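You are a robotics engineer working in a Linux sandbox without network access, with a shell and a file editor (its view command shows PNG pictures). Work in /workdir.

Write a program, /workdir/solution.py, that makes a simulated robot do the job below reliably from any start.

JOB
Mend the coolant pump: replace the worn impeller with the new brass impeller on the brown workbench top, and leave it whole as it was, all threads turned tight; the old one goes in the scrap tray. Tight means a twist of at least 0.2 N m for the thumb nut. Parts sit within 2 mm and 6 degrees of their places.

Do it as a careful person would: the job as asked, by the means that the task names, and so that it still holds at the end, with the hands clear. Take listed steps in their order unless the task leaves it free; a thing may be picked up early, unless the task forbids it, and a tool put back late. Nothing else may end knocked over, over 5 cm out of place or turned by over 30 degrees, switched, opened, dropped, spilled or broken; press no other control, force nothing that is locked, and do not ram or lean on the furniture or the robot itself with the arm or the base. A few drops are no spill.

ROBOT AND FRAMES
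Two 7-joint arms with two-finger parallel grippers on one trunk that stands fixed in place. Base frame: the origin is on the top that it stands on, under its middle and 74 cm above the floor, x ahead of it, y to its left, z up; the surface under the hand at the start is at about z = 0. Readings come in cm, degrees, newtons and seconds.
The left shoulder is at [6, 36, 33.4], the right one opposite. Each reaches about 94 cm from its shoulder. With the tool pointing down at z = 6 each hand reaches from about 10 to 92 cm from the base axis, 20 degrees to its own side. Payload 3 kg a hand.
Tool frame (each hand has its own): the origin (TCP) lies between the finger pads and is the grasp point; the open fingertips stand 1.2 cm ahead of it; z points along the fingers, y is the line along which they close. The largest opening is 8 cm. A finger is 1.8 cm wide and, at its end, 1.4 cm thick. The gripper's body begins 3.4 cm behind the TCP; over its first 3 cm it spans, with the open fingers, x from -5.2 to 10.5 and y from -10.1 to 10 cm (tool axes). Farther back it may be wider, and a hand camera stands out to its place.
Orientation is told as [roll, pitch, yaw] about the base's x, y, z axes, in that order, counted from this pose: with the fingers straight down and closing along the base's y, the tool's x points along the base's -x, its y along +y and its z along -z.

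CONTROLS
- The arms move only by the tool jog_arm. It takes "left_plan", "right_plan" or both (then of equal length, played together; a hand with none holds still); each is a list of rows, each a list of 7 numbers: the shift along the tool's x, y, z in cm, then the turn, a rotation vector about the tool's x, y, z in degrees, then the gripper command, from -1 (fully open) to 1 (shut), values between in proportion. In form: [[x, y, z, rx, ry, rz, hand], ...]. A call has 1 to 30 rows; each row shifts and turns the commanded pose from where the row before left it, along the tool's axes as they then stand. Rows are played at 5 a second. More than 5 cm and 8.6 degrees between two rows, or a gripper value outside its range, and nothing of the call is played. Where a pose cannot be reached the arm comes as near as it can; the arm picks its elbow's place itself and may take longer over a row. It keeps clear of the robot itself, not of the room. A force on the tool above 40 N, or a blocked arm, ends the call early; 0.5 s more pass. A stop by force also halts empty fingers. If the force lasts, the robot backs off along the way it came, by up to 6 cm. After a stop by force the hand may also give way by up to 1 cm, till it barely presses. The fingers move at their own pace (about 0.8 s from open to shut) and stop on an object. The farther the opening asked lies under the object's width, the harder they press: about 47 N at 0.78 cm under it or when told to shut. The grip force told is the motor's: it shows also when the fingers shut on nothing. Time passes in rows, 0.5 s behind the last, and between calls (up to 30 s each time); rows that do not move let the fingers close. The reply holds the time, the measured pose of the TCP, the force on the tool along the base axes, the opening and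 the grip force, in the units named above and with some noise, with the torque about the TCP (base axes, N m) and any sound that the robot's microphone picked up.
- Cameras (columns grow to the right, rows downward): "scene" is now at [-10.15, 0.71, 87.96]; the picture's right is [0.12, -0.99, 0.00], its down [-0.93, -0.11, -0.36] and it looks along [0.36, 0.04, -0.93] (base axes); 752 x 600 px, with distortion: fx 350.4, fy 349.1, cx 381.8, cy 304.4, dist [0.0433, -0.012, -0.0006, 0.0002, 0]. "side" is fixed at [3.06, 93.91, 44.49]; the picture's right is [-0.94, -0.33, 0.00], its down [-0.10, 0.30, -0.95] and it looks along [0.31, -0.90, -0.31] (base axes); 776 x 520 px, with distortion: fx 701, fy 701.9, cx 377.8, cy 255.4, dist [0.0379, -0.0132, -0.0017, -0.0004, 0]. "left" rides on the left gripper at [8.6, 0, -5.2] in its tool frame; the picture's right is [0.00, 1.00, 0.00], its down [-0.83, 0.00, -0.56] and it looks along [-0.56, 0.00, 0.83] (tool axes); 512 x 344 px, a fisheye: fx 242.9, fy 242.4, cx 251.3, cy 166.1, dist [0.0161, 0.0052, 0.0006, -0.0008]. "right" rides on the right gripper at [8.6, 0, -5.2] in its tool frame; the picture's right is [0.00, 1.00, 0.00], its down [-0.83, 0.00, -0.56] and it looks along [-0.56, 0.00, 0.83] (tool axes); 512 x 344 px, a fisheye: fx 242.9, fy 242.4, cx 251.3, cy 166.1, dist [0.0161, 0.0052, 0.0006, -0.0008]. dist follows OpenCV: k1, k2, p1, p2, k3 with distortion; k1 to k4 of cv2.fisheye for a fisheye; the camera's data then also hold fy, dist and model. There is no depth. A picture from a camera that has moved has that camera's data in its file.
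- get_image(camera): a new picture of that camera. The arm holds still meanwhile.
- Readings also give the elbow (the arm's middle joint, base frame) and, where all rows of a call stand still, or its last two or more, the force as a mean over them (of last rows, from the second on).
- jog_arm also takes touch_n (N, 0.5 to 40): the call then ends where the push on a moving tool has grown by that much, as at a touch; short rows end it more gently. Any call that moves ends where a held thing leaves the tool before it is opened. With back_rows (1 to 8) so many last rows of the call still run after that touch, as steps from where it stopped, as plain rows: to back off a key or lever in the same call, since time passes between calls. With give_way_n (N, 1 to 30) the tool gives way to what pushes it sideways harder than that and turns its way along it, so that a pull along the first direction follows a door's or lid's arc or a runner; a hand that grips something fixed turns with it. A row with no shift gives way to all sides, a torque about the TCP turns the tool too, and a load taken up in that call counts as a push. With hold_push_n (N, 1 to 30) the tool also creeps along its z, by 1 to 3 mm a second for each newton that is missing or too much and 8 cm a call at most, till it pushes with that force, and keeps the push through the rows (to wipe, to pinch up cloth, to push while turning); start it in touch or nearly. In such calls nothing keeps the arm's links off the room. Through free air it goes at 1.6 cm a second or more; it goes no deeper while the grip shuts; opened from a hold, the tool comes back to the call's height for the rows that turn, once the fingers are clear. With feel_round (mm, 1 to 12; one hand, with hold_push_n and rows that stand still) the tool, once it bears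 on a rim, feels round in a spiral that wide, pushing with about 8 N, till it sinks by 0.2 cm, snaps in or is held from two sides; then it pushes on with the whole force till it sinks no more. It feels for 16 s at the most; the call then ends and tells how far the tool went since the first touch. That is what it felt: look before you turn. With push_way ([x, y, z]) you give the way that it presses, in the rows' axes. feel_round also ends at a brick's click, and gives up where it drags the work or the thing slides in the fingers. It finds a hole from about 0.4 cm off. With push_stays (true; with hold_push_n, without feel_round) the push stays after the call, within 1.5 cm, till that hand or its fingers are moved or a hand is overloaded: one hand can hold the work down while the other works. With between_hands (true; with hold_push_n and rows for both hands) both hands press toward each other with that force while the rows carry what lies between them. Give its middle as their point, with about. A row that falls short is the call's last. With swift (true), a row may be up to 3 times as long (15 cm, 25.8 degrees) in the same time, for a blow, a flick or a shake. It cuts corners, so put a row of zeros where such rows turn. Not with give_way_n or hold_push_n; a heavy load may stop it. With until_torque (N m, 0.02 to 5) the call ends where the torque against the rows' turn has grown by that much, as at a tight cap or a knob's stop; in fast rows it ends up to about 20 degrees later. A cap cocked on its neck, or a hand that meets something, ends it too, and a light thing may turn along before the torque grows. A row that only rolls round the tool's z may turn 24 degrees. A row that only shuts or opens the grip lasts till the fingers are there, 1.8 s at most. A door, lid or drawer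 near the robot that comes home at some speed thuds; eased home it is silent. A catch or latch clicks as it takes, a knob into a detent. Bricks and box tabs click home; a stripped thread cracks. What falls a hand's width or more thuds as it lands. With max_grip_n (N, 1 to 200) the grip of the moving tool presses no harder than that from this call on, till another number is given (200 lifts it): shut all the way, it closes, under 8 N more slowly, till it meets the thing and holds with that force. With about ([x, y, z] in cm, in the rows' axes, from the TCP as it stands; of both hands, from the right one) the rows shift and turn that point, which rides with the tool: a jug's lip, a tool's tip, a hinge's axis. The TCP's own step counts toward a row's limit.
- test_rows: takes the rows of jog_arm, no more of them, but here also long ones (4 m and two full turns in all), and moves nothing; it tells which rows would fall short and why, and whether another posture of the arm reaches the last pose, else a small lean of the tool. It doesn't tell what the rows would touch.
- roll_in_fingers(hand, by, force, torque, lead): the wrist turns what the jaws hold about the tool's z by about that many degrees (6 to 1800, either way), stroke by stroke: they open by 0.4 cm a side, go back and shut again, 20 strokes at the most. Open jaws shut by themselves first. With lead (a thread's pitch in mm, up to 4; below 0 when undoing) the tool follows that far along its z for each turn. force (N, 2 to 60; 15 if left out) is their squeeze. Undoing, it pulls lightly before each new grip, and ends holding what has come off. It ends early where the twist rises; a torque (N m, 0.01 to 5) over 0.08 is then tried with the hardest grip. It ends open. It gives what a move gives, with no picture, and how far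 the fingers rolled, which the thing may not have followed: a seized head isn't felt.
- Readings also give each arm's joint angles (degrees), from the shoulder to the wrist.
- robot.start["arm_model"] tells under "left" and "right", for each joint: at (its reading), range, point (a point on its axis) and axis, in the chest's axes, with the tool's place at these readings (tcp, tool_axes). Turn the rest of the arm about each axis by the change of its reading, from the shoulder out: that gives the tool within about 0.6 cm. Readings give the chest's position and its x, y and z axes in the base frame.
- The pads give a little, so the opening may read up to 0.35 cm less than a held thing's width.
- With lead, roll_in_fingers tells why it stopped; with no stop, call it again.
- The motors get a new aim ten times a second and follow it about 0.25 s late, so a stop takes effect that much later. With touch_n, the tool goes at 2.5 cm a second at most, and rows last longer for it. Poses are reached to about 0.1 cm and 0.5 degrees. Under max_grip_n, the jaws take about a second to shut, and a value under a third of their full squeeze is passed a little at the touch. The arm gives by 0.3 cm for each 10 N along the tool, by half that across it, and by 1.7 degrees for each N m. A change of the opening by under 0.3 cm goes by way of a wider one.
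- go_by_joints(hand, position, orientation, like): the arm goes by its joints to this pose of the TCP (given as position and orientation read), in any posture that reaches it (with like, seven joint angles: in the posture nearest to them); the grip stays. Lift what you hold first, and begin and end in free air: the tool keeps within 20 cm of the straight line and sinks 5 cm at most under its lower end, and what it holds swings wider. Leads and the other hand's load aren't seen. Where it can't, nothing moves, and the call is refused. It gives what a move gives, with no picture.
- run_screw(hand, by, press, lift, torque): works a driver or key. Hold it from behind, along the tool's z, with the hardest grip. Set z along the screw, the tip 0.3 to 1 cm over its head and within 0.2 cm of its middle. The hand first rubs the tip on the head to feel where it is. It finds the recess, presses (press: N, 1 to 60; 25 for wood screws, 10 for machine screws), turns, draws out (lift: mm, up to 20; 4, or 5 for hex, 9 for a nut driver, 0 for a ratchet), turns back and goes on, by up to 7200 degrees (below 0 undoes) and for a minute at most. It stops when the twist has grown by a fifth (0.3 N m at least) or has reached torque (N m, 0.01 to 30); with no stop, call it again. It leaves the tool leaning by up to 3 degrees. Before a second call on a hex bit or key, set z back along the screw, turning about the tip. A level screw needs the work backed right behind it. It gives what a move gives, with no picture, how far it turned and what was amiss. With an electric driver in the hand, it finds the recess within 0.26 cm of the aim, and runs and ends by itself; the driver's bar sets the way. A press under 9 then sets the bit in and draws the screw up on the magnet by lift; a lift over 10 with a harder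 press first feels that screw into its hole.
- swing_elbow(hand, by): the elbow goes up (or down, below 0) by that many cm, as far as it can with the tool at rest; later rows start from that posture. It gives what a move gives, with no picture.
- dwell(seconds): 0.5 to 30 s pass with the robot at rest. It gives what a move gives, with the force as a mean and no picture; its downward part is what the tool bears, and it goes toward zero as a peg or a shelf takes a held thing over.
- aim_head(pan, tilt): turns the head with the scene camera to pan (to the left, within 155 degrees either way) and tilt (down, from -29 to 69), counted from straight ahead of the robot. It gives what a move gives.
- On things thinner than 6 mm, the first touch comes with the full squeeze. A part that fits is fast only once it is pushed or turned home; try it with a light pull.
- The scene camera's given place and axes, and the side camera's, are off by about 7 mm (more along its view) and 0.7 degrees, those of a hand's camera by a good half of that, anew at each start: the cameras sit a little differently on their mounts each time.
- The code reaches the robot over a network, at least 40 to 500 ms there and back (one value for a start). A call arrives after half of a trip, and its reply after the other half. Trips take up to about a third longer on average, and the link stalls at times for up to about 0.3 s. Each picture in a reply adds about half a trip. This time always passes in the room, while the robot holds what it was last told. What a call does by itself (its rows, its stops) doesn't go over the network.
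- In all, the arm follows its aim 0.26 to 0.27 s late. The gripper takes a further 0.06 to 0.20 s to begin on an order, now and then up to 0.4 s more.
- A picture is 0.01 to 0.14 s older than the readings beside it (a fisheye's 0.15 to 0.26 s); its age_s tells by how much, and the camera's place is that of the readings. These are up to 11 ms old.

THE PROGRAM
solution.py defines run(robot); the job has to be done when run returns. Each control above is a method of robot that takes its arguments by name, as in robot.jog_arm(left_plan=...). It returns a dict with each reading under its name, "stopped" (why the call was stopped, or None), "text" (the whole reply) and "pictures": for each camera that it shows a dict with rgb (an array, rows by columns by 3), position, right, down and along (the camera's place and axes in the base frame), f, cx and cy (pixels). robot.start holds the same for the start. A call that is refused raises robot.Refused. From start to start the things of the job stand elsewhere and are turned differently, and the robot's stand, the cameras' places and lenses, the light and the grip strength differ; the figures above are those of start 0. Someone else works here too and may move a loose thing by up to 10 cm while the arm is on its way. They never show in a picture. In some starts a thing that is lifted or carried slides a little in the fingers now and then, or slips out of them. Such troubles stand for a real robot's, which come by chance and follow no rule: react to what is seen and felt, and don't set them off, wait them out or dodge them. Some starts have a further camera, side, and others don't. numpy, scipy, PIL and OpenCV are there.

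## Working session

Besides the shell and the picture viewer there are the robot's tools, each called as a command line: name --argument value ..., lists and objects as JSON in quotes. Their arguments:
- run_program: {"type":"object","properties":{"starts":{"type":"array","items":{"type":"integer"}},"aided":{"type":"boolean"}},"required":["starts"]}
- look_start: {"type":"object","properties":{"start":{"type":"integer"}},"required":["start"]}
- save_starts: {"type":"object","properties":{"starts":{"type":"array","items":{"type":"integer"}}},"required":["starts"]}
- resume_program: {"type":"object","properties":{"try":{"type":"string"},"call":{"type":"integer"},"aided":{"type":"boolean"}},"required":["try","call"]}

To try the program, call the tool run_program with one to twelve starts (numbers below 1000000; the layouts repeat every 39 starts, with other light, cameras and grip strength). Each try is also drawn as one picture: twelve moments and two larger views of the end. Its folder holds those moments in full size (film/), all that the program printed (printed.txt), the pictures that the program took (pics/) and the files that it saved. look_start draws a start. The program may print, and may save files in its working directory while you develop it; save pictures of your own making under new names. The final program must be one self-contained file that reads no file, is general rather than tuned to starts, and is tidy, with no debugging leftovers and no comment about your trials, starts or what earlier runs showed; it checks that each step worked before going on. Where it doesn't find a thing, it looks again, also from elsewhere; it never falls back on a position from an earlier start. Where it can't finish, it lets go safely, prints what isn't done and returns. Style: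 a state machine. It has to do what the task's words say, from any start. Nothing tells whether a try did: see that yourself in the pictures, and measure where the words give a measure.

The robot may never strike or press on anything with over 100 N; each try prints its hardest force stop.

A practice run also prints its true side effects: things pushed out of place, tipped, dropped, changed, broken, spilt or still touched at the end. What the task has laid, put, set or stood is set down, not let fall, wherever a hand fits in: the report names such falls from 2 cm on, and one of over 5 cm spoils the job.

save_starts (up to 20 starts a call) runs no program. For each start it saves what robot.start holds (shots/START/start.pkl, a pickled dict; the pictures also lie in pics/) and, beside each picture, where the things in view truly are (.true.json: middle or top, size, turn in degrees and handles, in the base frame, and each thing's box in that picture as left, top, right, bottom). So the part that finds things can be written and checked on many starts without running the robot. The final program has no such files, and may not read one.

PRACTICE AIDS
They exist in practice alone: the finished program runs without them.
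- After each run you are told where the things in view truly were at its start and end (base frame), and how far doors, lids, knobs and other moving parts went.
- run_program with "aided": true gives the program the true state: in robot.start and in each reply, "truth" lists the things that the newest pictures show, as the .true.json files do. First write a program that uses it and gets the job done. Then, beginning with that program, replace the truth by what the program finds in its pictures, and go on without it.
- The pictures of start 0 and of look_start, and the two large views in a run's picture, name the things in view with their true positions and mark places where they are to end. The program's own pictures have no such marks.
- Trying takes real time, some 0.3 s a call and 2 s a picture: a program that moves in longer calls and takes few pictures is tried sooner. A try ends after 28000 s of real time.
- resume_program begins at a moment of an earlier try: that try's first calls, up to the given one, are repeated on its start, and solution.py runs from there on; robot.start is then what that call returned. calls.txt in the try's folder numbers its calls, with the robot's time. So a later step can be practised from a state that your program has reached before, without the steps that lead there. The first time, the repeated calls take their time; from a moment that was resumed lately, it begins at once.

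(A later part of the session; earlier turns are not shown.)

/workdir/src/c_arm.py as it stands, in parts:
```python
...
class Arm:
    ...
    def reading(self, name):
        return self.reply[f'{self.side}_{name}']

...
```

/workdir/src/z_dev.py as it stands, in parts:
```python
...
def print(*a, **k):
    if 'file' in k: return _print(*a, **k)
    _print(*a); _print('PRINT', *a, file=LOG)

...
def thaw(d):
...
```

run_program --starts '[2,6,9,13,15,17,29,36,38,0,1,3]' --aided true

```text
start 2: the program ran to its end; ended at 1210 s after 595 calls; force stops 0; side effects: none; picture: runs/033_start2/film.png
truly, at the start (base frame, cm): brass impeller middle [15.5, 7.5, 0.9], turned 161.0 degrees; stage chamber middle [22.5, -10.0, 3.5], turned -90.0 degrees; stage chamber middle [22.5, -10.0, 5.6], turned -90.0 degrees; suction cover middle [22.5, -10.0, 7.9], turned -90.0 degrees; thumb nut middle [22.5, -4.8, 8.7], turned -90.0 degrees; thumb nut middle [22.5, -15.2, 8.7], turned -90.0 degrees; scrap top [33.4, -30.1, 0.4], turned -55.0 degrees; pump leaflet middle [57.9, -13.3, 13.3], turned -94.0 degrees; electric motor middle [59.5, -44.8, 5.6], turned -110.0 degrees; scrap tray middle [33.4, -30.1, 1.5], turned -55.0 degrees; duct tape middle [62.0, -66.0, 2.4], turned -90.0 degrees
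truly, at the end (base frame, cm): brass impeller middle [22.5, -10.0, 3.1], turned 150.0 degrees; stage chamber middle [22.5, -10.0, 3.5], turned -85.0 degrees; stage chamber middle [22.5, -10.0, 5.6], turned -90.0 degrees; suction cover middle [22.5, -10.0, 7.9], turned 89.0 degrees; thumb nut middle [22.5, -4.8, 8.7], turned 27.0 degrees; thumb nut middle [22.5, -15.2, 8.7], turned -67.0 degrees; worn impeller middle [33.7, -30.4, 1.3], turned -63.0 degrees; scrap top [33.4, -30.1, 0.4], turned -55.0 degrees
park: the part has left the fingers
fit: the part has left the fingers
fit: the part has left the fingers
The pump is mended, and the worn impeller lies in the scrap tray.

start 6: the program ran to its end; ended at 876 s after 437 calls; force stops 0; side effects: none; picture: runs/033_start6/film.png
truly, at the start (base frame, cm): brass impeller middle [24.5, 1.9, 0.9], turned 24.0 degrees; stage chamber middle [27.5, -15.0, 3.5], turned -90.0 degrees; stage chamber middle [27.5, -15.0, 5.6], turned -90.0 degrees; suction cover middle [27.5, -15.0, 7.9], turned -90.0 degrees; thumb nut middle [27.5, -9.8, 8.7], turned -90.0 degrees; thumb nut middle [27.5, -20.2, 8.7], turned -90.0 degrees; scrap top [35.0, -39.5, 0.4], turned -89.0 degrees; pump leaflet middle [55.2, -7.8, 13.3], turned -104.0 degrees; electric motor middle [64.5, -49.8, 5.6], turned -110.0 degrees; scrap tray middle [35.0, -39.5, 1.5], turned -89.0 degrees
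truly, at the end (base frame, cm): brass impeller middle [27.5, -15.0, 3.1], turned -92.0 degrees; stage chamber middle [27.5, -15.0, 3.5], turned -91.0 degrees; stage chamber middle [27.5, -15.0, 5.6], turned -91.0 degrees; suction cover middle [27.5, -15.0, 7.9], turned -91.0 degrees; thumb nut middle [27.5, -9.8, 8.7], turned -68.0 degrees; thumb nut middle [27.5, -20.2, 8.7], turned -81.0 degrees; worn impeller middle [34.3, -37.2, 1.3], turned 176.0 degrees; scrap top [35.0, -39.5, 0.4], turned -89.0 degrees
The pump is mended, and the worn impeller lies in the scrap tray.

start 9: the program ran to its end; ended at 1221 s after 558 calls; force stops 0; side effects: none; picture: runs/033_start9/film.png
truly, at the start (base frame, cm): brass impeller middle [9.4, -8.1, 0.9], turned 28.0 degrees; stage chamber middle [30.0, -19.5, 3.5], turned -45.0 degrees; stage chamber middle [30.0, -19.5, 5.6], turned -45.0 degrees; suction cover middle [30.0, -19.5, 7.9], turned -45.0 degrees; thumb nut middle [26.4, -15.8, 8.7], turned -45.0 degrees; thumb nut middle [33.7, -23.1, 8.7], turned -45.0 degrees; scrap top [41.1, -35.6, 0.4], turned -14.0 degrees; pump leaflet middle [43.4, 0.2, 13.3], turned -35.0 degrees; electric motor middle [80.8, -17.9, 5.6], turned -65.0 degrees; scrap tray middle [41.1, -35.6, 1.5], turned -14.0 degrees
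truly, at the end (base frame, cm): brass impeller middle [30.1, -19.5, 3.1], turned -167.0 degrees; stage chamber middle [30.0, -19.5, 3.5], turned -16.0 degrees; stage chamber middle [30.0, -19.5, 5.6], turned -36.0 degrees; suction cover middle [30.0, -19.5, 7.9], turned -46.0 degrees; thumb nut middle [26.4, -15.8, 8.7], turned 76.0 degrees; thumb nut middle [33.7, -23.1, 8.7], turned -123.0 degrees; worn impeller middle [41.1, -35.6, 1.3], turned 66.0 degrees; scrap top [41.2, -35.6, 0.4], turned -14.0 degrees; pump leaflet middle [43.4, 0.2, 13.3], turned -35.0 degrees; scrap tray middle [41.2, -35.6, 1.5], turned -14.0 degrees
lift_off: the part has left the fingers
The pump is mended, and the worn impeller lies in the scrap tray.

start 13: the program ran to its end; ended at 685 s after 338 calls; force stops 0; side effects: none; picture: runs/033_start13/film.png
truly, at the start (base frame, cm): brass impeller middle [9.9, 0.1, 0.9], turned 84.0 degrees; stage chamber middle [22.5, -20.0, 3.5], turned -90.0 degrees; stage chamber middle [22.5, -20.0, 5.6], turned -90.0 degrees; suction cover middle [22.5, -20.0, 7.9], turned -90.0 degrees; thumb nut middle [22.5, -14.8, 8.7], turned -90.0 degrees; thumb nut middle [22.5, -25.2, 8.7], turned -90.0 degrees; scrap top [24.6, -38.9, 0.4], turned -79.0 degrees; pump leaflet middle [55.6, -16.4, 13.3], turned -104.0 degrees; scrap tray middle [24.6, -38.9, 1.5], turned -79.0 degrees; electric motor middle [59.5, -54.8, 5.6], turned -110.0 degrees; water pump pliers middle [62.9, 29.9, 0.8], turned -98.0 degrees
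truly, at the end (base frame, cm): brass impeller middle [9.9, 0.1, 0.9], turned 84.0 degrees; stage chamber middle [22.5, -20.0, 3.5], turned -87.0 degrees; brass impeller middle [35.9, -18.9, 0.9], turned -10.0 degrees; stage chamber middle [24.8, 10.3, 1.3], turned -70.0 degrees; suction cover middle [27.1, -5.0, 1.3], turned -135.0 degrees; thumb nut middle [35.0, 1.9, 0.8], turned -88.0 degrees; thumb nut middle [27.1, 2.1, 0.8], turned 46.0 degrees; worn impeller middle [22.5, -20.0, 3.1], turned -90.0 degrees; scrap top [24.6, -38.9, 0.4], turned -79.0 degrees; scrap tray middle [24.6, -38.9, 1.5], turned -79.0 degrees; pump leaflet middle [55.6, -16.4, 13.3], turned -104.0 degrees
lift_off: the part has left the fingers
retrieve: the part has left the fingers
lift_off: something is in the way
lift_off: something is in the way
lift_off: something is in the way
lift_off: something is in the way
lift_off: something is in the way
Not done: the impeller is not on the pump; the chamber is not on the pump; the cover is not on the pump; the thumb nut is not on the pump; the worn impeller is not in the scrap tray; the thumb nuts are not known to be tight.

start 15: the program ran to its end; ended at 1321 s after 592 calls; force stops 0; side effects: none; picture: runs/033_start15/film.png
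truly, at the start (base frame, cm): brass impeller middle [19.3, -8.9, 0.9], turned 148.0 degrees; stage chamber middle [30.0, -19.5, 3.5], turned -45.0 degrees; stage chamber middle [30.0, -19.5, 5.6], turned -45.0 degrees; suction cover middle [30.0, -19.5, 7.9], turned -45.0 degrees; thumb nut middle [26.4, -15.8, 8.7], turned -45.0 degrees; thumb nut middle [33.7, -23.1, 8.7], turned -45.0 degrees; scrap top [57.4, -35.1, 0.4], turned -17.0 degrees; pump leaflet middle [41.8, -0.1, 13.3], turned -29.0 degrees; electric motor middle [80.8, -17.9, 5.6], turned -65.0 degrees; scrap tray middle [57.4, -35.1, 1.5], turned -17.0 degrees
truly, at the end (base frame, cm): brass impeller middle [30.1, -19.4, 3.1], turned 135.0 degrees; stage chamber middle [30.1, -19.5, 3.5], turned -45.0 degrees; stage chamber middle [30.1, -19.4, 5.6], turned -16.0 degrees; suction cover middle [30.1, -19.4, 7.9], turned -45.0 degrees; thumb nut middle [26.4, -15.8, 8.7], turned -145.0 degrees; thumb nut middle [33.7, -23.1, 8.7], turned -25.0 degrees; worn impeller middle [56.7, -35.6, 1.3], turned 66.0 degrees; scrap top [57.5, -35.1, 0.4], turned -17.0 degrees; pump leaflet middle [41.8, -0.1, 13.3], turned -29.0 degrees
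park: the part has left the fingers
scrap: the scrap tray is not where it was
The pump is mended, and the worn impeller lies in the scrap tray.

start 17: the program ran to its end; ended at 1091 s after 517 calls; force stops 0; side effects: none; picture: runs/033_start17/film.png
truly, at the start (base frame, cm): brass impeller middle [13.3, -1.9, 0.9], turned 54.0 degrees; stage chamber middle [27.5, -15.0, 3.5], turned -90.0 degrees; stage chamber middle [27.5, -15.0, 5.6], turned -90.0 degrees; suction cover middle [27.5, -15.0, 7.9], turned -90.0 degrees; thumb nut middle [27.5, -9.8, 8.7], turned -90.0 degrees; thumb nut middle [27.5, -20.2, 8.7], turned -90.0 degrees; scrap top [36.8, -37.3, 0.4], turned -116.0 degrees; pump leaflet middle [62.0, -9.0, 13.3], turned -90.0 degrees; electric motor middle [64.5, -49.8, 5.6], turned -110.0 degrees; scrap tray middle [36.8, -37.3, 1.5], turned -116.0 degrees
truly, at the end (base frame, cm): brass impeller middle [27.5, -15.0, 3.1], turned -30.0 degrees; stage chamber middle [27.5, -15.0, 3.5], turned -90.0 degrees; stage chamber middle [27.5, -15.0, 5.7], turned -81.0 degrees; suction cover middle [32.9, 1.4, 1.3], turned -75.0 degrees; thumb nut middle [16.1, -10.0, 0.8], turned 20.0 degrees; thumb nut middle [22.0, 4.0, 0.8], turned -84.0 degrees; worn impeller middle [36.7, -34.5, 1.3], turned -62.0 degrees; scrap top [36.8, -37.4, 0.4], turned -116.0 degrees; pump leaflet middle [62.0, -9.0, 13.3], turned -90.0 degrees
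park: the part has left the fingers
pick: the impeller cannot be gripped as usual
fit: the part has left the fingers
fit: the left hand does not reach [ 27. -15.   8. -90.]
fit: the left hand does not reach [ 27. -15.   8. -90.]
fit: the left hand does not reach [ 27. -15.   8. -90.]
fit: the left hand does not reach [ 27. -15.   8. -90.]
Not done: the cover is not on the pump; the thumb nut is not on the pump; the thumb nuts are not known to be tight.

start 29: the program ran to its end; ended at 1585 s after 793 calls; force stops 0; side effects: none; picture: runs/033_start29/film.png
truly, at the start (base frame, cm): brass impeller middle [16.0, -8.8, 0.9], turned 82.0 degrees; stage chamber middle [22.5, -25.0, 3.5], turned -90.0 degrees; stage chamber middle [22.5, -25.0, 5.6], turned -90.0 degrees; suction cover middle [22.5, -25.0, 7.9], turned -90.0 degrees; thumb nut middle [22.5, -19.8, 8.7], turned -90.0 degrees; thumb nut middle [22.5, -30.2, 8.7], turned -90.0 degrees; scrap top [33.2, -56.2, 0.4], turned -79.0 degrees; pump leaflet middle [55.1, -20.5, 13.3], turned -91.0 degrees; scrap tray middle [33.2, -56.2, 1.5], turned -79.0 degrees; electric motor middle [59.5, -59.8, 5.6], turned -110.0 degrees
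truly, at the end (base frame, cm): brass impeller middle [22.5, -25.0, 3.1], turned -30.0 degrees; stage chamber middle [22.5, -25.0, 3.4], turned -90.0 degrees; stage chamber middle [22.5, -25.0, 5.6], turned -90.0 degrees; suction cover middle [22.6, -25.0, 7.9], turned -90.0 degrees; thumb nut middle [22.5, -19.8, 8.7], turned 168.0 degrees; thumb nut middle [22.5, -30.2, 8.7], turned 169.0 degrees; worn impeller middle [33.4, -56.2, 1.3], turned -22.0 degrees
park: the part has left the fingers
fit: the cover stays 0.5 cm above its seat
fit: the part has left the fingers
tighten: a thumb nut still turned
tighten: a thumb nut still turned
The pump is mended, and the worn impeller lies in the scrap tray.

start 36: the program ran to its end; ended at 1340 s after 711 calls; force stops 0; side effects: none; picture: runs/033_start36/film.png
truly, at the start (base frame, cm): brass impeller middle [32.2, -7.2, 0.9], turned 23.0 degrees; stage chamber middle [22.5, -20.0, 3.5], turned -90.0 degrees; stage chamber middle [22.5, -20.0, 5.6], turned -90.0 degrees; suction cover middle [22.5, -20.0, 7.9], turned -90.0 degrees; thumb nut middle [22.5, -14.8, 8.7], turned -90.0 degrees; thumb nut middle [22.5, -25.2, 8.7], turned -90.0 degrees; scrap top [34.1, -40.7, 0.4], turned -84.0 degrees; pump leaflet middle [57.9, -12.2, 13.3], turned -83.0 degrees; scrap tray middle [34.1, -40.7, 1.5], turned -84.0 degrees
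truly, at the end (base frame, cm): brass impeller middle [22.5, -20.0, 3.1], turned -90.0 degrees; stage chamber middle [22.5, -20.0, 3.5], turned -89.0 degrees; stage chamber middle [22.5, -20.0, 5.6], turned -91.0 degrees; suction cover middle [22.5, -19.9, 7.9], turned -90.0 degrees; thumb nut middle [22.5, -14.8, 8.7], turned -60.0 degrees; thumb nut middle [22.5, -25.2, 8.6], turned -160.0 degrees; worn impeller middle [32.7, -38.3, 1.3], turned 175.0 degrees; scrap top [34.0, -40.7, 0.4], turned -84.0 degrees
fit: the chamber stays 0.7 cm above its seat
fit: the chamber stays 0.3 cm above its seat
fit: the part has left the fingers
fit: the part has left the fingers
tighten: a thumb nut still turned
The pump is mended, and the worn impeller lies in the scrap tray.

start 38: the program ran to its end; ended at 1266 s after 650 calls; force stops 0; side effects: none; picture: runs/033_start38/film.png
truly, at the start (base frame, cm): brass impeller middle [18.4, -10.9, 0.9], turned -101.0 degrees; stage chamber middle [30.0, -19.5, 3.5], turned -45.0 degrees; stage chamber middle [30.0, -19.5, 5.6], turned -45.0 degrees; suction cover middle [30.0, -19.5, 7.9], turned -45.0 degrees; thumb nut middle [26.4, -15.8, 8.7], turned -45.0 degrees; thumb nut middle [33.7, -23.1, 8.7], turned -45.0 degrees; scrap top [56.4, -35.2, 0.4], turned -76.0 degrees; pump leaflet middle [42.6, 0.0, 13.3], turned -31.0 degrees; electric motor middle [80.8, -17.9, 5.6], turned -65.0 degrees; scrap tray middle [56.4, -35.2, 1.5], turned -76.0 degrees
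truly, at the end (base frame, cm): brass impeller middle [30.0, -19.5, 3.1], turned -168.0 degrees; stage chamber middle [30.1, -19.4, 3.4], turned -44.0 degrees; stage chamber middle [30.1, -19.4, 5.6], turned -12.0 degrees; suction cover middle [30.1, -19.5, 7.9], turned -45.0 degrees; thumb nut middle [26.4, -15.8, 8.7], turned 105.0 degrees; thumb nut middle [33.7, -23.1, 8.7], turned -59.0 degrees; worn impeller middle [56.6, -35.2, 1.3], turned 122.0 degrees; scrap top [56.4, -35.2, 0.4], turned -76.0 degrees; pump leaflet middle [42.6, 0.0, 13.3], turned -31.0 degrees
fit: the part has left the fingers
fit: the part has left the fingers
The pump is mended, and the worn impeller lies in the scrap tray.

start 0: the program ran to its end; ended at 1207 s after 562 calls; force stops 0; side effects: none; picture: runs/033_start0/film.png
truly, at the start (base frame, cm): brass impeller middle [30.7, 31.3, 0.9], turned -89.0 degrees; stage chamber middle [22.5, 20.0, 3.5], turned -90.0 degrees; stage chamber middle [22.5, 20.0, 5.6], turned -90.0 degrees; suction cover middle [22.5, 20.0, 7.9], turned -90.0 degrees; thumb nut middle [22.5, 25.2, 8.7], turned -90.0 degrees; thumb nut middle [22.5, 14.8, 8.7], turned -90.0 degrees; scrap top [20.1, -9.9, 0.4], turned -73.0 degrees; pump leaflet middle [55.4, 18.5, 13.3], turned -87.0 degrees; electric motor middle [59.5, -14.8, 5.6], turned -110.0 degrees; water pump pliers middle [62.9, 69.9, 0.8], turned -98.0 degrees
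truly, at the end (base frame, cm): brass impeller middle [22.5, 20.0, 3.1], turned 151.0 degrees; stage chamber middle [22.5, 20.0, 3.5], turned 30.0 degrees; stage chamber middle [22.5, 20.0, 5.6], turned -90.0 degrees; suction cover middle [22.5, 20.1, 7.9], turned -90.0 degrees; thumb nut middle [22.5, 25.2, 8.7], turned 90.0 degrees; thumb nut middle [22.5, 14.8, 8.7], turned 51.0 degrees; worn impeller middle [20.0, -10.6, 1.3], turned -62.0 degrees; scrap top [20.1, -9.9, 0.4], turned -73.0 degrees; scrap tray middle [20.1, -9.9, 1.5], turned -73.0 degrees
pick: the fingers shut to 0.0 cm instead of 5.73 cm
The pump is mended, and the worn impeller lies in the scrap tray.

start 1: the program ran to its end; ended at 950 s after 458 calls; force stops 0; side effects: none; picture: runs/033_start1/film.png
truly, at the start (base frame, cm): brass impeller middle [12.8, -15.1, 0.9], turned 130.0 degrees; stage chamber middle [30.1, -19.4, 3.5], turned -45.0 degrees; stage chamber middle [30.1, -19.4, 5.6], turned -45.0 degrees; suction cover middle [30.1, -19.4, 7.9], turned -45.0 degrees; thumb nut middle [26.4, -15.8, 8.7], turned -45.0 degrees; thumb nut middle [33.7, -23.1, 8.7], turned -45.0 degrees; scrap top [53.9, -39.7, 0.4], turned -39.0 degrees; pump leaflet middle [45.6, 2.0, 13.3], turned -31.0 degrees; electric motor middle [80.8, -17.9, 5.6], turned -65.0 degrees; scrap tray middle [53.9, -39.7, 1.5], turned -39.0 degrees
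truly, at the end (base frame, cm): brass impeller middle [30.1, -19.4, 3.1], turned 75.0 degrees; stage chamber middle [30.1, -19.5, 3.5], turned -45.0 degrees; stage chamber middle [30.0, -19.4, 5.6], turned -45.0 degrees; suction cover middle [30.0, -19.4, 7.9], turned -45.0 degrees; thumb nut middle [26.4, -15.8, 8.7], turned -80.0 degrees; thumb nut middle [33.7, -23.1, 8.6], turned 174.0 degrees; worn impeller middle [53.9, -39.5, 1.3], turned 61.0 degrees; scrap top [53.9, -39.7, 0.4], turned -39.0 degrees; pump leaflet middle [45.8, 2.1, 13.3], turned -32.0 degrees
The pump is mended, and the worn impeller lies in the scrap tray.

start 3: the program ran to its end; ended at 942 s after 459 calls; force stops 0; side effects: none; picture: runs/033_start3/film.png
truly, at the start (base frame, cm): brass impeller middle [14.3, -8.3, 0.9], turned -149.0 degrees; stage chamber middle [30.0, -19.5, 3.5], turned -45.0 degrees; stage chamber middle [30.0, -19.5, 5.6], turned -45.0 degrees; suction cover middle [30.0, -19.5, 7.9], turned -45.0 degrees; thumb nut middle [26.4, -15.8, 8.7], turned -45.0 degrees; thumb nut middle [33.7, -23.1, 8.7], turned -45.0 degrees; scrap top [47.9, -41.4, 0.4], turned -61.0 degrees; pump leaflet middle [56.0, 1.5, 13.3], turned -41.0 degrees; scrap tray middle [47.9, -41.4, 1.5], turned -61.0 degrees
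truly, at the end (base frame, cm): brass impeller middle [30.1, -19.4, 3.1], turned 135.0 degrees; stage chamber middle [30.0, -19.5, 3.5], turned -46.0 degrees; stage chamber middle [30.0, -19.5, 5.6], turned -44.0 degrees; suction cover middle [30.0, -19.5, 7.9], turned -46.0 degrees; thumb nut middle [26.4, -15.8, 8.7], turned 17.0 degrees; thumb nut middle [33.7, -23.1, 8.7], turned -45.0 degrees; worn impeller middle [47.7, -41.0, 1.3], turned -32.0 degrees; scrap top [48.0, -41.4, 0.4], turned -61.0 degrees
The pump is mended, and the worn impeller lies in the scrap tray.
```

```bash
cd /workdir; grep -n "^==\|^PRINT\|^SIGHT\|^TAKE" runs/033_start13/log.txt | sed 's/np.float64//' | awk '!/SIGHT/ || $3>0.3' | tail -32 | cut -c1-170; awk '/== RETRIEVE/{f=1} f' runs/033_start13/log.txt | grep -v "^SIGHT" | head -75 | cut -c1-200
```

```text
279:TAKE left [  22.49  -20.15    3.88 -104.9    -9.9     0.  ] [0.15 0.   1.17] [-0.17  0.   -0.99] 5.74
281:PRINT retrieve: the part has left the fingers
282:== SEARCH chamber call 249 t 492.3 cpu 21
295:SIGHT 261 1.32 [18.59 -5.51  2.52] 0 lug 0 true ([18.0, -5.1, 1.3], 0, -10.0, 'err', (1.42))
296:SIGHT 261 1.08 [ 22.81 -19.95   2.53] 10 lug 96 true ([22.5, -20.0, 3.5], 0, -87.0, 'err', (1.02))
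297:SIGHT 261 0.36 [-1.19  5.33  2.82] 130 lug 180 true ([18.0, -5.1, 1.3], 0, -10.0, 'err', (21.9))
299:SIGHT 261 0.34 [ 22.36 -19.51   6.53] 160 lug 81 true ([22.5, -20.0, 3.5], 0, -87.0, 'err', (3.07))
313:SIGHT 274 0.57 [17.7  -6.23  0.55] 40 lug 0 true ([18.0, -5.1, 1.3], 0, -10.0, 'err', (1.39))
314:== RETRIEVE chamber call 274 t 541.2 cpu 37
322:TAKE left [  17.67   -5.99    1.58 -104.9     9.7     0.1 ] [-0.39  0.    0.98] [ 0.76 -0.03 -0.65] 5.74
324:== STAND_UP chamber call 282 t 564.0 cpu 38
334:== SEARCH chamber call 291 t 585.2 cpu 39
347:SIGHT 303 1.35 [24.68 10.33  1.2 ] 0 lug 0 true ([24.8, 10.3, 1.3], 0, -70.0, 'err', (0.16))
348:SIGHT 303 0.46 [ 22.62 -19.15   4.53] 10 lug 83 true ([22.5, -20.0, 3.5], 0, -87.0, 'err', (1.34))
349:SIGHT 303 0.37 [ 24.61 -11.2    2.81] 130 lug 180 true ([22.5, -20.0, 3.5], 0, -87.0, 'err', (9.08))
350:SIGHT 303 0.37 [49.62  3.19  2.7 ] 130 lug -180 true ([24.8, 10.3, 1.3], 0, -70.0, 'err', (25.86))
351:SIGHT 303 0.36 [ 20.35 -11.     2.81] 130 lug 180 true ([22.5, -20.0, 3.5], 0, -87.0, 'err', (9.28))
364:SIGHT 315 1.53 [24.68 10.33  1.2 ] 0 lug 0 true ([24.8, 10.3, 1.3], 0, -70.0, 'err', (0.16))
365:== INSPECT impeller call 315 t 633.0 cpu 58
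370:== LIFT_OFF worn impeller call 319 t 641.6 cpu 58
375:PRINT lift_off: something is in the way
376:== LIFT_OFF worn impeller call 323 t 649.3 cpu 58
380:PRINT lift_off: something is in the way
381:== LIFT_OFF worn impeller call 326 t 655.5 cpu 58
385:PRINT lift_off: something is in the way
386:== LIFT_OFF worn impeller call 329 t 661.6 cpu 58
390:PRINT lift_off: something is in the way
391:== LIFT_OFF worn impeller call 332 t 667.9 cpu 58
395:PRINT lift_off: something is in the way
396:== LIFT_OFF worn impeller call 335 t 674.0 cpu 58
397:== GIVE_UP worn impeller call 335 t 674.0 cpu 58
398:PRINT Not done: the impeller is not on the pump; the chamber is not on the pump; the cover is not on the pump; the thumb nut is not on the pump; the worn impeller is 
== RETRIEVE chamber call 242 t 474.2 cpu 20
  243 test 4 None
  244 t480.4 jog_11  [22.49, -20.1, 13.56] [0.0, -9.7, -104.5] F [0.4, -0.5, 0.1] Tz 0.0 gap 0.0 32.4 el [17, 20, 59]  
  245 t481.9 jog_1  [22.48, -20.1, 13.57] [0.0, -9.7, -104.5] F [0.12, 0.04, -0.18] Tz -0.04 gap 7.89 0.0 el [17, 20, 59]  
  246 t486.0 jog_17 touch=4 [22.51, -20.1, 5.59] [0.0, -10.2, -105.0] F [0.1, 0.1, 0.0] Tz 0.02 gap 7.89 0.1 el [19, 16, 56]  
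  247 t487.8 jog_6 touch=4 [22.48, -20.07, 3.91] [0.0, -10.2, -105.0] F [-0.2, -0.7, 0.1] Tz 0.01 gap 7.89 0.0 el [19, 15, 55]  
  248 t489.8 jog_1 max_g=60 [22.49, -20.15, 3.88] [0.0, -9.9, -104.9] F [-0.21, -0.28, 0.14] Tz 0.0 gap 5.74 47.0 el [20, 15, 55]  
TAKE left [  22.49  -20.15    3.88 -104.9    -9.9     0.  ] [0.15 0.   1.17] [-0.17  0.   -0.99] 5.74
  249 t492.3 jog_17  [22.45, -20.11, 8.49] [0.0, -10.0, -104.9] F [-1.3, 0.1, 0.2] Tz -0.02 gap 0.0 33.0 el [18, 17, 57] STOP stopped in row 10 (left hand): the held  
PRINT retrieve: the part has left the fingers
== SEARCH chamber call 249 t 492.3 cpu 21
  250 test 6 None
  251 t498.6 jog_27  [22.35, -20.18, 29.95] [-0.1, 0.0, 144.1] F [0.8, -0.2, -0.9] Tz 0.01 gap 0.0 32.4 el [13, 25, 63]  
  252 t499.5 jog_1  [22.35, -20.18, 29.95] [-0.1, -0.1, 144.1] F [0.02, -0.25, 0.11] Tz -0.04 gap 0.0 33.3 el [13, 25, 63]  
  253 image left
  254 test 3 None
  255 t503.3 jog_14  [22.52, -20.09, 29.89] [0.0, 0.2, -136.1] F [-0.9, -0.5, 0.2] Tz 0.0 gap 0.0 33.2 el [12, 25, 63]  
  256 t504.2 jog_1  [22.52, -20.09, 29.89] [0.0, 0.2, -136.2] F [0.1, 0.16, 0.13] Tz -0.01 gap 0.0 33.0 el [12, 25, 63]  
  257 image left
  258 test 4 None
  259 t508.2 jog_15  [22.35, -20.16, 30.07] [-0.1, -0.2, -55.9] F [0.2, -0.2, -0.2] Tz -0.01 gap 0.0 33.1 el [12, 24, 63]  
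  260 t509.1 jog_1  [22.35, -20.17, 30.06] [-0.1, -0.2, -55.9] F [-0.14, -0.15, 0.33] Tz 0.02 gap 0.0 33.4 el [12, 24, 63]  
  261 image left
  262 test 7 None
  263 t529.7 jog_30  [18.68, -5.51, 15.14] [-0.1, -0.2, 141.6] F [-0.2, 0.6, 0.1] Tz 0.0 gap 0.0 32.5 el [8, 28, 65]  
  264 t530.6 jog_1  [18.81, -5.44, 14.56] [-0.1, -0.1, 141.6] F [-0.3, -0.2, 0.0] Tz 0.02 gap 0.0 32.9 el [9, 28, 65]  
  265 t531.4 jog_1  [18.79, -5.45, 14.58] [-0.1, -0.1, 141.6] F [-0.24, 0.09, 0.15] Tz 0.01 gap 0.0 33.3 el [9, 28, 65]  
  266 image left
  267 test 4 None
  268 t535.4 jog_15  [18.45, -5.65, 14.54] [0.3, -0.2, -138.0] F [-0.1, -0.1, -0.1] Tz 0.01 gap 0.0 33.2 el [9, 28, 65]  
  269 t536.3 jog_1  [18.45, -5.64, 14.54] [0.3, -0.2, -138.0] F [0.01, 0.06, -0.1] Tz -0.01 gap 0.0 33.0 el [9, 28, 65]  
  270 image left
  271 test 3 None
  272 t540.2 jog_14  [18.66, -5.43, 14.3] [-0.1, 0.0, -58.2] F [0.0, -0.2, 0.2] Tz 0.01 gap 0.0 33.3 el [9, 27, 65]  
  273 t541.2 jog_1  [18.66, -5.43, 14.31] [-0.1, 0.0, -58.2] F [-0.03, -0.04, 0.05] Tz -0.01 gap 0.0 32.5 el [9, 27, 65]  
  274 image left
== RETRIEVE chamber call 274 t 541.2 cpu 37
  275 test 4 None
  276 t547.5 jog_10  [17.74, -6.09, 13.55] [-0.2, 10.2, -104.7] F [0.8, -0.2, 0.1] Tz -0.04 gap 0.0 33.0 el [10, 26, 64]  
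  277 t549.4 jog_1  [17.73, -6.1, 13.55] [-0.2, 10.1, -104.7] F [0.05, -0.13, -0.19] Tz 0.01 gap 6.95 0.1 el [10, 26, 64]  
  278 t553.7 jog_18 touch=4 [17.82, -5.94, 4.79] [0.0, 10.2, -105.0] F [0.2, -0.4, 0.0] Tz 0.03 gap 6.95 0.0 el [14, 19, 60]  
  279 t554.5 jog_1  [17.78, -6.05, 4.81] [0.0, 10.2, -105.0] F [-0.6, 0.7, 0.8] Tz 0.02 gap 6.95 0.1 el [14, 19, 60]  
  280 t557.6 jog_12 touch=4 [17.68, -6.0, 1.58] [0.0, 9.7, -104.9] F [-0.5, 0.2, 0.6] Tz 0.02 gap 6.95 0.0 el [15, 17, 59]  
  281 t559.4 jog_1 max_g=60 [17.67, -5.99, 1.58] [0.1, 9.7, -104.9] F [-0.09, 0.03, 0.01] Tz 0.0 gap 5.74 46.7 el [15, 17, 59]  
TAKE left [  17.67   -5.99    1.58 -104.9     9.7     0.1 ] [-0.39  0.    0.98] [ 0.76 -0.03 -0.65] 5.74
  282 t564.0 jog_20  [17.57, -6.02, 13.54] [0.0, 9.7, -104.9] F [0.6, -0.4, -0.8] Tz 0.03 gap 5.74 47.0 el [10, 25, 64]  
== STAND_UP chamber call 282 t 564.0 cpu 38
  283 test 3 None
  284 t568.7 jog_12  [23.17, 9.78, 13.5] [-0.2, 50.0, -150.0] F [0.2, 0.0, -0.7] Tz -0.01 gap 5.74 46.8 el [7, 29, 65]  
  285 t573.6 jog_21 touch=4 [22.9, 9.71, 3.16] [-0.2, 50.0, -150.0] F [0.1, 0.5, -1.2] Tz 0.01 gap 5.74 46.4 el [15, 19, 60]  
  286 t575.5 jog_9 touch=4 [23.05, 9.68, 2.43] [-0.1, 49.9, -149.9] F [-0.4, 0.0, 0.0] Tz -0.01 gap 5.74 46.9 el [15, 19, 60] STOP stopped in row 6 (left hand): the force  
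  287 t576.5 jog_1  [23.05, 9.68, 2.42] [-0.1, 49.9, -149.9] F [-0.19, 0.23, 0.0] Tz 0.02 gap 7.15 0.0 el [15, 19, 60]  
  288 t578.2 jog_5  [23.04, 9.67, 5.46] [-0.1, 49.9, -150.0] F [0.2, 0.1, 1.0] Tz 0.01 gap 7.15 0.1 el [13, 21, 62]  
  289 test 5 None
  290 t583.6 jog_23  [21.62, -15.82, 42.13] [0.2, -0.1, -102.9] F [-0.2, 0.2, -0.9] Tz 0.0 gap 7.15 0.1 el [7, 30, 66]  
  291 t585.2 go_b0  [21.76, -15.76, 44.96] [-0.2, -0.1, -73.1] F [0.3, -0.1, 0.4] Tz -0.02 gap 7.15 0.0 el [7, 31, 65]  
== SEARCH chamber call 291 t 585.2 cpu 39
  292 test 4 None
  293 t589.3 jog_16  [23.51, 10.08, 30.06] [0.0, 0.1, -166.0] F [-1.0, -0.4, -0.5] Tz 0.01 gap 7.15 0.1 el [4, 52, 62]  
  294 t590.1 jog_1  [23.51, 10.07, 30.05] [0.0, 0.1, -166.0] F [-0.15, 0.27, 0.02] Tz 0.01 gap 7.15 0.0 el [4, 53, 62]  
  295 image left
  296 test 3 None
  297 t594.0 jog_14  [23.48, 9.81, 30.13] [-0.1, 0.2, -86.4] F [0.2, 0.3, -0.4] Tz -0.02 gap 7.15 0.0 el [-2, 48, 62]  
  298 t595.0 jog_1  [23.48, 9.81, 30.13] [-0.1, 0.2, -86.5] F [-0.32, -0.04, 0.13] Tz -0.02 gap 7.15 0.0 el [-2, 48, 62]  
  299 image left
  300 test 4 None
  301 t599.0 jog_15  [23.49, 10.01, 29.99] [0.0, -0.2, -5.7] F [0.2, -0.4, 0.2] Tz 0.02 gap 7.15 0.1 el [-8, 44, 62]  
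  302 t599.9 jog_1  [23.49, 10.0, 29.98] [0.0, -0.2, -5.8] F [-0.02, -0.1, -0.33] Tz 0.01 gap 7.15 0.0 el [-8, 44, 62]  
  303 image left
  304 test 6 None
  305 t622.3 jog_30  [24.62, 10.45, 14.51] [-0.1, -0.2, -164.2] F [0.7, -0.1, -0.1] Tz -0.02 gap 7.15 0.0 el [8, 40, 66]  
  306 t623.2 jog_1  [24.63, 10.46, 14.53] [-0.1, -0.2, -164.2] F [-0.11, -0.09, 0.11] Tz 0.01 gap 7.15 0.1 el [8, 40, 66]  
  307 image left
  308 test 4 None
  309 t627.2 jog_15  [24.7, 10.1, 14.48] [0.2, 0.1, -83.9] F [-0.5, 0.5, 0.4] Tz 0.0 gap 7.15 0.1 el [7, 38, 66]  
```

```bash
cd /workdir; grep -n "^==\|^PRINT\|^SIGHT\|^TAKE" runs/033_start17/log.txt | sed 's/np.float64//' | awk '!/SIGHT/ || $3>0.3' | tail -50 | cut -c1-170; tail -42 runs/033_start17/log.txt | cut -c1-220
```

```text
252:== PARK chamber call 219 t 511.5 cpu 36
263:== INSPECT impeller call 228 t 529.6 cpu 37
268:== LIFT_OFF impeller call 232 t 535.5 cpu 37
276:== PARK impeller call 239 t 547.9 cpu 37
287:== LIFT_OFF chamber call 248 t 564.1 cpu 37
297:== PARK chamber call 257 t 581.7 cpu 37
308:== INSPECT impeller call 266 t 598.2 cpu 37
313:== LIFT_OFF worn impeller call 270 t 602.9 cpu 37
321:== SCRAP worn impeller call 277 t 616.8 cpu 37
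333:== PICK impeller call 288 t 635.5 cpu 37
334:PRINT pick: the impeller cannot be gripped as usual
335:== SEARCH impeller call 288 t 635.5 cpu 37
348:SIGHT 300 1.42 [13.16 -1.92  0.56] 0 lug 0 true ([13.3, -1.9, 0.9], 0, 54.0, 'err', (0.37))
349:SIGHT 300 0.49 [ 39.16 -19.97   0.91] 180 lug 180 true ([40.0, -21.0, 0.9], 0, -115.0, 'err', (1.33))
350:SIGHT 300 0.42 [ 38.54 -19.1    2.47] 80 lug 0 true ([40.0, -21.0, 0.9], 0, -115.0, 'err', (2.86))
365:SIGHT 312 1.44 [13.31 -1.92  0.86] 0 lug 0 true ([13.3, -1.9, 0.9], 0, 54.0, 'err', (0.05))
366:== RETRIEVE impeller call 312 t 688.3 cpu 54
377:TAKE left [ 13.26  -1.87   2.31 -64.9    0.     0.  ] [-0.06  0.    1.45] [ 0.  0. -1.] 1.81
379:== STAND_UP impeller call 323 t 713.3 cpu 55
386:== SEARCH impeller call 329 t 728.0 cpu 56
400:SIGHT 342 1.52 [27.   11.85  0.71] 0 lug 0 true ([27.1, 11.9, 0.9], 0, 44.0, 'err', (0.22))
404:SIGHT 342 0.72 [27.07 12.03  1.59] 10 lug 0 true ([27.1, 11.9, 0.9], 0, 44.0, 'err', (0.7))
418:SIGHT 355 1.59 [27.   11.85  1.  ] 0 lug 0 true ([27.1, 11.9, 0.9], 0, 44.0, 'err', (0.15))
419:== PICK impeller call 355 t 784.2 cpu 73
426:== PICK impeller call 360 t 792.3 cpu 73
441:== FIT impeller call 373 t 810.2 cpu 73
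453:== PICK chamber call 384 t 838.9 cpu 73
469:== FIT chamber call 398 t 859.8 cpu 73
477:== PICK impeller call 405 t 875.3 cpu 73
491:== FIT impeller call 417 t 893.1 cpu 74
502:== PICK chamber call 427 t 912.0 cpu 74
517:== FIT chamber call 440 t 934.0 cpu 74
527:== PICK cover call 449 t 955.6 cpu 74
542:== FIT cover call 462 t 978.8 cpu 74
545:PRINT fit: the part has left the fingers
546:== SEARCH cover call 464 t 981.3 cpu 74
560:SIGHT 477 0.83 [33.35  0.05  1.24] 0 lug 60 true ([33.4, 0.0, 1.3], 0, -121.0, 'err', (0.09))
577:SIGHT 489 1.11 [33.35  0.05  1.24] 0 lug 60 true ([33.4, 0.0, 1.3], 0, -121.0, 'err', (0.09))
578:== PICK cover call 489 t 1035.8 cpu 88
592:== FIT cover call 501 t 1059.1 cpu 89
595:PRINT fit: the left hand does not reach [ 27. -15.   8. -90.]
596:== FIT cover call 503 t 1059.1 cpu 89
599:PRINT fit: the left hand does not reach [ 27. -15.   8. -90.]
600:== FIT cover call 505 t 1059.1 cpu 89
603:PRINT fit: the left hand does not reach [ 27. -15.   8. -90.]
604:== FIT cover call 507 t 1059.1 cpu 89
607:PRINT fit: the left hand does not reach [ 27. -15.   8. -90.]
608:== FIT cover call 509 t 1059.1 cpu 89
609:== GIVE_UP cover call 509 t 1059.1 cpu 89
610:PRINT Not done: the cover is not on the pump; the thumb nut is not on the pump; the thumb nuts are not known to be tight.
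SIGHT 489 1.11 [33.35  0.05  1.24] 0 lug 60 true ([33.4, 0.0, 1.3], 0, -121.0, 'err', np.float64(0.09))
== PICK cover call 489 t 1035.8 cpu 88
  490 test 5 None
  491 test 5 None
  492 t1043.5 jog_19  [33.34, 0.11, 13.56] [0.2, 0.1, -119.8] F [0.7, -0.5, 0.6] Tz 0.02 gap 0.01 33.6 el [28, 41, 57]  
  493 t1045.2 swin0  [33.33, 0.13, 13.52] [0.2, 0.1, -119.7] F [-0.1, 0.4, -0.3] Tz -0.02 gap 0.01 33.6 el [21, 34, 62]  left hand out of reach, approached as far as the arm can: row 1
  494 t1046.2 jog_1  [33.34, 0.13, 13.52] [0.2, 0.1, -119.8] F [-0.23, -0.06, 0.2] Tz 0.0 gap 0.01 33.4 el [21, 34, 62]  
  495 image left
SEEN 495 cover 13.5 True err [-0.08 -0.08] yaw 0.1 true [33.4, 0.0, 1.3] 0
  496 test 2 None
  497 t1048.4 jog_2  [33.4, -0.1, 13.54] [-0.2, -0.1, -121.1] F [1.1, -1.3, 0.2] Tz -0.01 gap 0.01 33.3 el [21, 34, 62]  
  498 t1050.1 jog_1  [33.4, -0.09, 13.53] [-0.2, -0.1, -121.1] F [0.08, -0.13, 0.16] Tz 0.02 gap 7.04 0.0 el [21, 34, 62]  
  499 t1054.7 jog_19 touch=4 [33.39, -0.12, 4.16] [-0.2, -0.1, -121.0] F [0.4, -0.3, 0.1] Tz 0.0 gap 7.04 0.0 el [34, 39, 49]  
  500 t1057.3 jog_9 touch=4 [33.24, 0.0, 1.73] [0.1, 0.0, -120.8] F [-0.3, -0.2, -0.6] Tz 0.03 gap 7.04 0.1 el [36, 40, 46]  
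  501 t1059.1 jog_1 max_g=60 [33.22, 0.0, 1.73] [0.1, 0.0, -120.8] F [0.08, -0.07, 0.2] Tz -0.02 gap 5.62 42.9 el [36, 40, 46]  
== FIT cover call 501 t 1059.1 cpu 89
  502 test 3 row 2, 3 (row 2: joint 1 at its end (1 is at the shoulder); short by 5.6 cm and 11.0 degrees; another posture of the arm reaches the last pose)
  503 test 5 row 2, 3, 4, 5 (row 2: joint 1 at its end (1 is at the shoulder); short by 2.1 cm and 0.0 degrees; another posture of the arm reaches the last pose)
PRINT fit: the left hand does not reach [ 27. -15.   8. -90.]
== FIT cover call 503 t 1059.1 cpu 89
  504 test 3 row 2, 3 (row 2: joint 1 at its end (1 is at the shoulder); short by 5.6 cm and 11.0 degrees; another posture of the arm reaches the last pose)
  505 test 5 row 2, 3, 4, 5 (row 2: joint 1 at its end (1 is at the shoulder); short by 2.1 cm and 0.0 degrees; another posture of the arm reaches the last pose)
PRINT fit: the left hand does not reach [ 27. -15.   8. -90.]
== FIT cover call 505 t 1059.1 cpu 89
  506 test 3 row 2, 3 (row 2: joint 1 at its end (1 is at the shoulder); short by 5.6 cm and 11.0 degrees; another posture of the arm reaches the last pose)
  507 test 5 row 2, 3, 4, 5 (row 2: joint 1 at its end (1 is at the shoulder); short by 2.1 cm and 0.0 degrees; another posture of the arm reaches the last pose)
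PRINT fit: the left hand does not reach [ 27. -15.   8. -90.]
== FIT cover call 507 t 1059.1 cpu 89
  508 test 3 row 2, 3 (row 2: joint 1 at its end (1 is at the shoulder); short by 5.6 cm and 11.0 degrees; another posture of the arm reaches the last pose)
  509 test 5 row 2, 3, 4, 5 (row 2: joint 1 at its end (1 is at the shoulder); short by 2.1 cm and 0.0 degrees; another posture of the arm reaches the last pose)
PRINT fit: the left hand does not reach [ 27. -15.   8. -90.]
== FIT cover call 509 t 1059.1 cpu 89
== GIVE_UP cover call 509 t 1059.1 cpu 89
PRINT Not done: the cover is not on the pump; the thumb nut is not on the pump; the thumb nuts are not known to be tight.
  510 test 4 None
  511 t1067.0 jog_16  [32.89, 1.36, 13.54] [0.2, 0.0, -75.0] F [-0.2, -0.3, -1.4] Tz 0.03 gap 5.62 42.9 el [30, 44, 54]  
  512 t1068.9 swin0  [32.87, 1.35, 13.55] [0.2, 0.0, -75.0] F [0.1, 0.6, -1.8] Tz 0.0 gap 5.62 42.6 el [17, 32, 64]  left hand out of reach, approached as far as the arm can: row 1
  513 t1071.6 jog_22 touch=4 [33.02, 1.47, 9.67] [0.3, 0.0, -74.9] F [0.4, -0.4, -0.9] Tz 0.01 gap 0.0 29.4 el [24, 35, 60] STOP stopped in row 10 (left hand): the held  heard: thud
  514 t1078.8 jog_30 touch=4 [33.11, 1.45, 3.83] [0.3, 0.0, -75.0] F [0.2, -0.4, -0.5] Tz 0.01 gap 0.0 29.6 el [34, 40, 50] STOP stopped in row 30 (left hand): the force 
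  515 t1080.0 jog_1  [33.11, 1.45, 3.83] [0.3, 0.0, -75.0] F [-0.02, -0.34, 0.35] Tz -0.03 gap 1.04 0.1 el [34, 40, 50]  
  516 t1086.9 jog_30  [32.98, 1.44, 21.44] [0.3, 0.0, -74.9] F [0.8, 0.1, -0.6] Tz 0.04 gap 1.04 0.0 el [28, 47, 56]  
  517 t1090.5 jog_14  [32.85, 1.44, 29.73] [0.3, 0.0, -75.0] F [-0.2, 0.5, -0.1] Tz 0.05 gap 1.04 0.0 el [26, 49, 56]  
```

```bash
cd /workdir/dev; cat > t28.py <<'E'
import glob,sys; from thaw import *
for r in sys.argv[1:]:
    print(r); out=[]
    for f in sorted(glob.glob(f'/workdir/runs/{r}/s0*.pkl')):
        j=thaw(f); a=j.worker; q=a.reading('joint angles'); out.append(f"{int(f[-8:-4])}:{q[0]:.0f},{q[1]:.0f},{q[2]:.0f},{q[4]:.0f}")
    print('  '.join(out))
E
python t28.py 033_start17 033_start29 033_start36 033_start1 033_start0 033_start13 033_start2
```

```text
033_start17
23:31,9,33,-8  37:55,-29,25,14  64:56,14,9,-4  73:58,8,19,-5  101:66,26,3,-2  110:46,-9,20,7  120:48,22,18,-12  122:33,6,25,-6  156:33,25,18,-11  174:20,-36,0,0  180:20,-36,0,0  211:62,-3,-8,-1  219:61,25,6,-5  228:65,24,-11,7  232:63,21,8,-6  239:61,25,6,-5  248:50,34,11,-8  257:59,25,8,-7  266:49,13,0,0  270:61,21,9,-6  277:58,25,9,-8  288:64,55,5,-5  323:22,-8,60,15  329:15,8,25,-31  355:46,-16,3,2  373:50,16,1,8  384:69,30,-1,2  398:57,30,-6,10  405:68,31,-0,1  417:57,46,3,-3  427:66,27,1,-2  440:67,39,-12,16  449:67,28,1,1  462:67,22,-8,22  464:78,-0,-24,-1  489:156,-16,-106,-28  501:158,-61,-116,-86  503:158,-61,-116,-86  505:158,-61,-116,-86  507:158,-61,-116,-86  509:158,-61,-116,-86
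033_start29
28:37,22,37,-20  42:44,-15,33,10  69:70,24,4,-3  79:30,22,52,-30  144:55,41,25,-22  153:28,-7,48,13  161:49,35,28,-23  170:23,15,42,-19  177:46,40,31,-30  186:22,1,39,-1  190:46,39,36,-29  198:44,40,33,-32  207:26,11,25,-9  215:44,40,33,-32  224:38,19,20,-11  228:46,39,36,-29  236:44,40,33,-32  238:44,40,33,-32  269:43,34,34,-26  275:28,8,25,-29  311:33,-18,33,20  323:45,29,25,-40  333:35,51,43,-49  347:29,38,26,-35  354:35,52,43,-49  366:19,31,27,-42  375:34,48,44,-46  386:21,28,30,-54  392:34,49,44,-47  404:19,40,41,-57  414:37,41,41,-37  420:21,30,37,-42  444:38,11,25,-9  456:40,31,19,-31  458:32,18,33,-17  482:50,10,11,-4  494:49,30,10,-18  500:57,37,19,-18  512:51,21,13,-42  518:50,45,31,-29  563:47,47,35,-33  576:38,41,40,-56  583:25,39,50,-44  598:51,29,23,-19  653:50,46,31,-29  705:67,27,6,-6  759:71,24,3,-2  778:20,-36,0,0  790:20,-36,0,0
033_start36
24:35,13,36,-12  38:26,-6,34,4  64:63,18,9,-5  73:37,37,28,-22  123:51,34,26,-21  132:48,26,7,-5  140:48,28,26,-20  149:25,6,41,-8  158:44,32,30,-27  167:16,4,37,-4  171:44,31,34,-25  179:42,33,31,-28  188:26,-7,40,11  196:40,34,33,-31  205:14,33,48,-35  209:42,32,36,-26  218:41,34,32,-30  229:47,61,40,-44  242:48,30,8,-15  252:46,38,27,-32  264:26,45,33,-44  275:45,35,28,-29  281:33,28,20,-23  305:50,14,6,-3  316:43,32,10,-16  327:52,33,20,-21  333:40,28,14,-16  358:56,14,-0,0  370:49,32,6,-9  377:58,35,14,-17  389:54,19,4,-19  391:43,-6,20,5  415:50,-8,14,4  427:59,19,2,-6  436:61,31,12,-12  448:47,24,4,-9  456:60,32,13,-14  468:54,25,9,-21  470:44,5,23,-5  494:57,3,11,-1  507:61,25,4,-10  513:66,29,7,-6  525:64,40,-8,10  533:66,33,9,-8  568:44,39,32,-30  580:47,48,15,-19  589:48,22,23,-17  604:54,22,18,-13  654:44,39,34,-31  709:68,18,4,-2
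033_start1
24:44,16,24,-10  38:48,-3,35,2  64:71,20,-2,1  74:45,37,35,-28  100:67,34,-3,2  110:29,41,32,-26  117:53,28,13,-11  126:44,9,27,-8  134:48,33,19,-17  143:52,26,29,-20  147:48,33,21,-16  154:47,33,20,-18  163:23,13,58,-21  171:46,33,20,-19  180:21,-1,55,1  184:45,33,24,-18  192:44,34,22,-21  201:41,-17,35,22  212:53,34,24,-36  222:34,43,33,-38  233:23,33,41,-68  239:36,42,30,-35  251:28,40,47,-65  260:36,38,31,-32  272:48,44,30,-41  278:37,39,29,-32  290:40,31,25,-41  296:41,34,26,-24  307:24,58,38,-45  314:26,47,45,-42  329:41,39,26,-24  341:40,55,40,-50  347:18,36,50,-43  362:37,27,30,-25  427:61,21,8,-5  445:20,-36,0,0  456:20,-36,0,0
033_start0
26:35,14,37,-14  44:47,35,31,-18  71:11,36,60,-48  80:11,21,70,-37  131:34,42,45,-38  140:15,-0,38,-0  148:40,30,34,-27  157:9,10,52,-17  165:37,35,36,-34  174:-15,13,84,-27  178:40,32,39,-28  185:38,34,35,-32  194:25,11,26,-10  202:39,34,34,-32  211:16,23,40,-24  215:41,32,38,-28  224:39,34,34,-32  233:41,28,21,-15  245:38,66,44,-51  259:43,39,29,-35  272:27,38,26,-37  298:-7,36,60,-44  312:25,39,24,-33  319:29,47,44,-52  330:17,32,28,-42  341:28,43,46,-47  353:30,29,33,-58  360:44,36,29,-30  371:34,29,22,-38  377:45,32,28,-25  388:35,23,12,-30  394:47,37,30,-26  429:44,39,32,-30  440:31,39,45,-66  448:13,37,57,-49  463:28,29,42,-34  528:12,34,58,-46  548:19,-36,0,0  560:19,-36,0,0
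033_start13
26:31,16,41,-16  40:55,-35,27,18  66:63,18,9,-5  75:27,5,22,-4  131:51,34,26,-20  140:31,-2,28,2  150:45,28,29,-22  159:18,9,44,-13  167:41,34,32,-30  176:38,2,35,-2  180:41,32,38,-28  189:39,34,34,-32  198:42,30,20,-15  205:40,34,33,-31  249:48,29,23,-15  282:52,6,23,-11  291:69,-4,4,0  315:48,-17,8,6  319:59,27,18,-12  323:58,33,15,-16  326:57,33,16,-17  329:56,33,16,-18  332:56,33,17,-18  335:55,33,18,-19
033_start2
23:41,-2,28,2  37:55,-45,18,14  64:81,6,-13,3  73:63,33,-6,4  100:83,18,-10,6  109:58,8,-15,4  116:68,13,3,-1  119:52,28,3,-3  143:69,16,-14,6  151:66,18,4,-3  160:62,-6,-2,0  164:67,13,7,-3  172:65,17,5,-2  181:51,-4,-5,-1  188:64,18,6,-4  197:53,5,-2,0  201:64,13,10,-5  209:64,18,6,-4  220:67,43,1,-1  231:72,15,-4,-14  241:58,24,11,-14  253:44,25,5,-10  255:45,7,13,-3  279:48,4,2,-1  291:50,25,0,-3  298:62,25,7,-10  310:46,20,0,-2  320:59,20,10,-9  332:56,19,2,-11  338:56,22,13,-12  351:62,33,-6,10  353:59,12,6,-2  385:60,14,-8,4  403:19,-36,1,1  409:19,-36,1,1  441:65,-17,-4,-3  452:63,17,-0,-1  459:70,18,0,-0  472:54,27,-8,16  479:79,20,-6,5  494:67,21,5,-4  506:63,46,-5,7  512:71,9,-2,1  527:64,10,4,-1  593:82,6,-13,4
```

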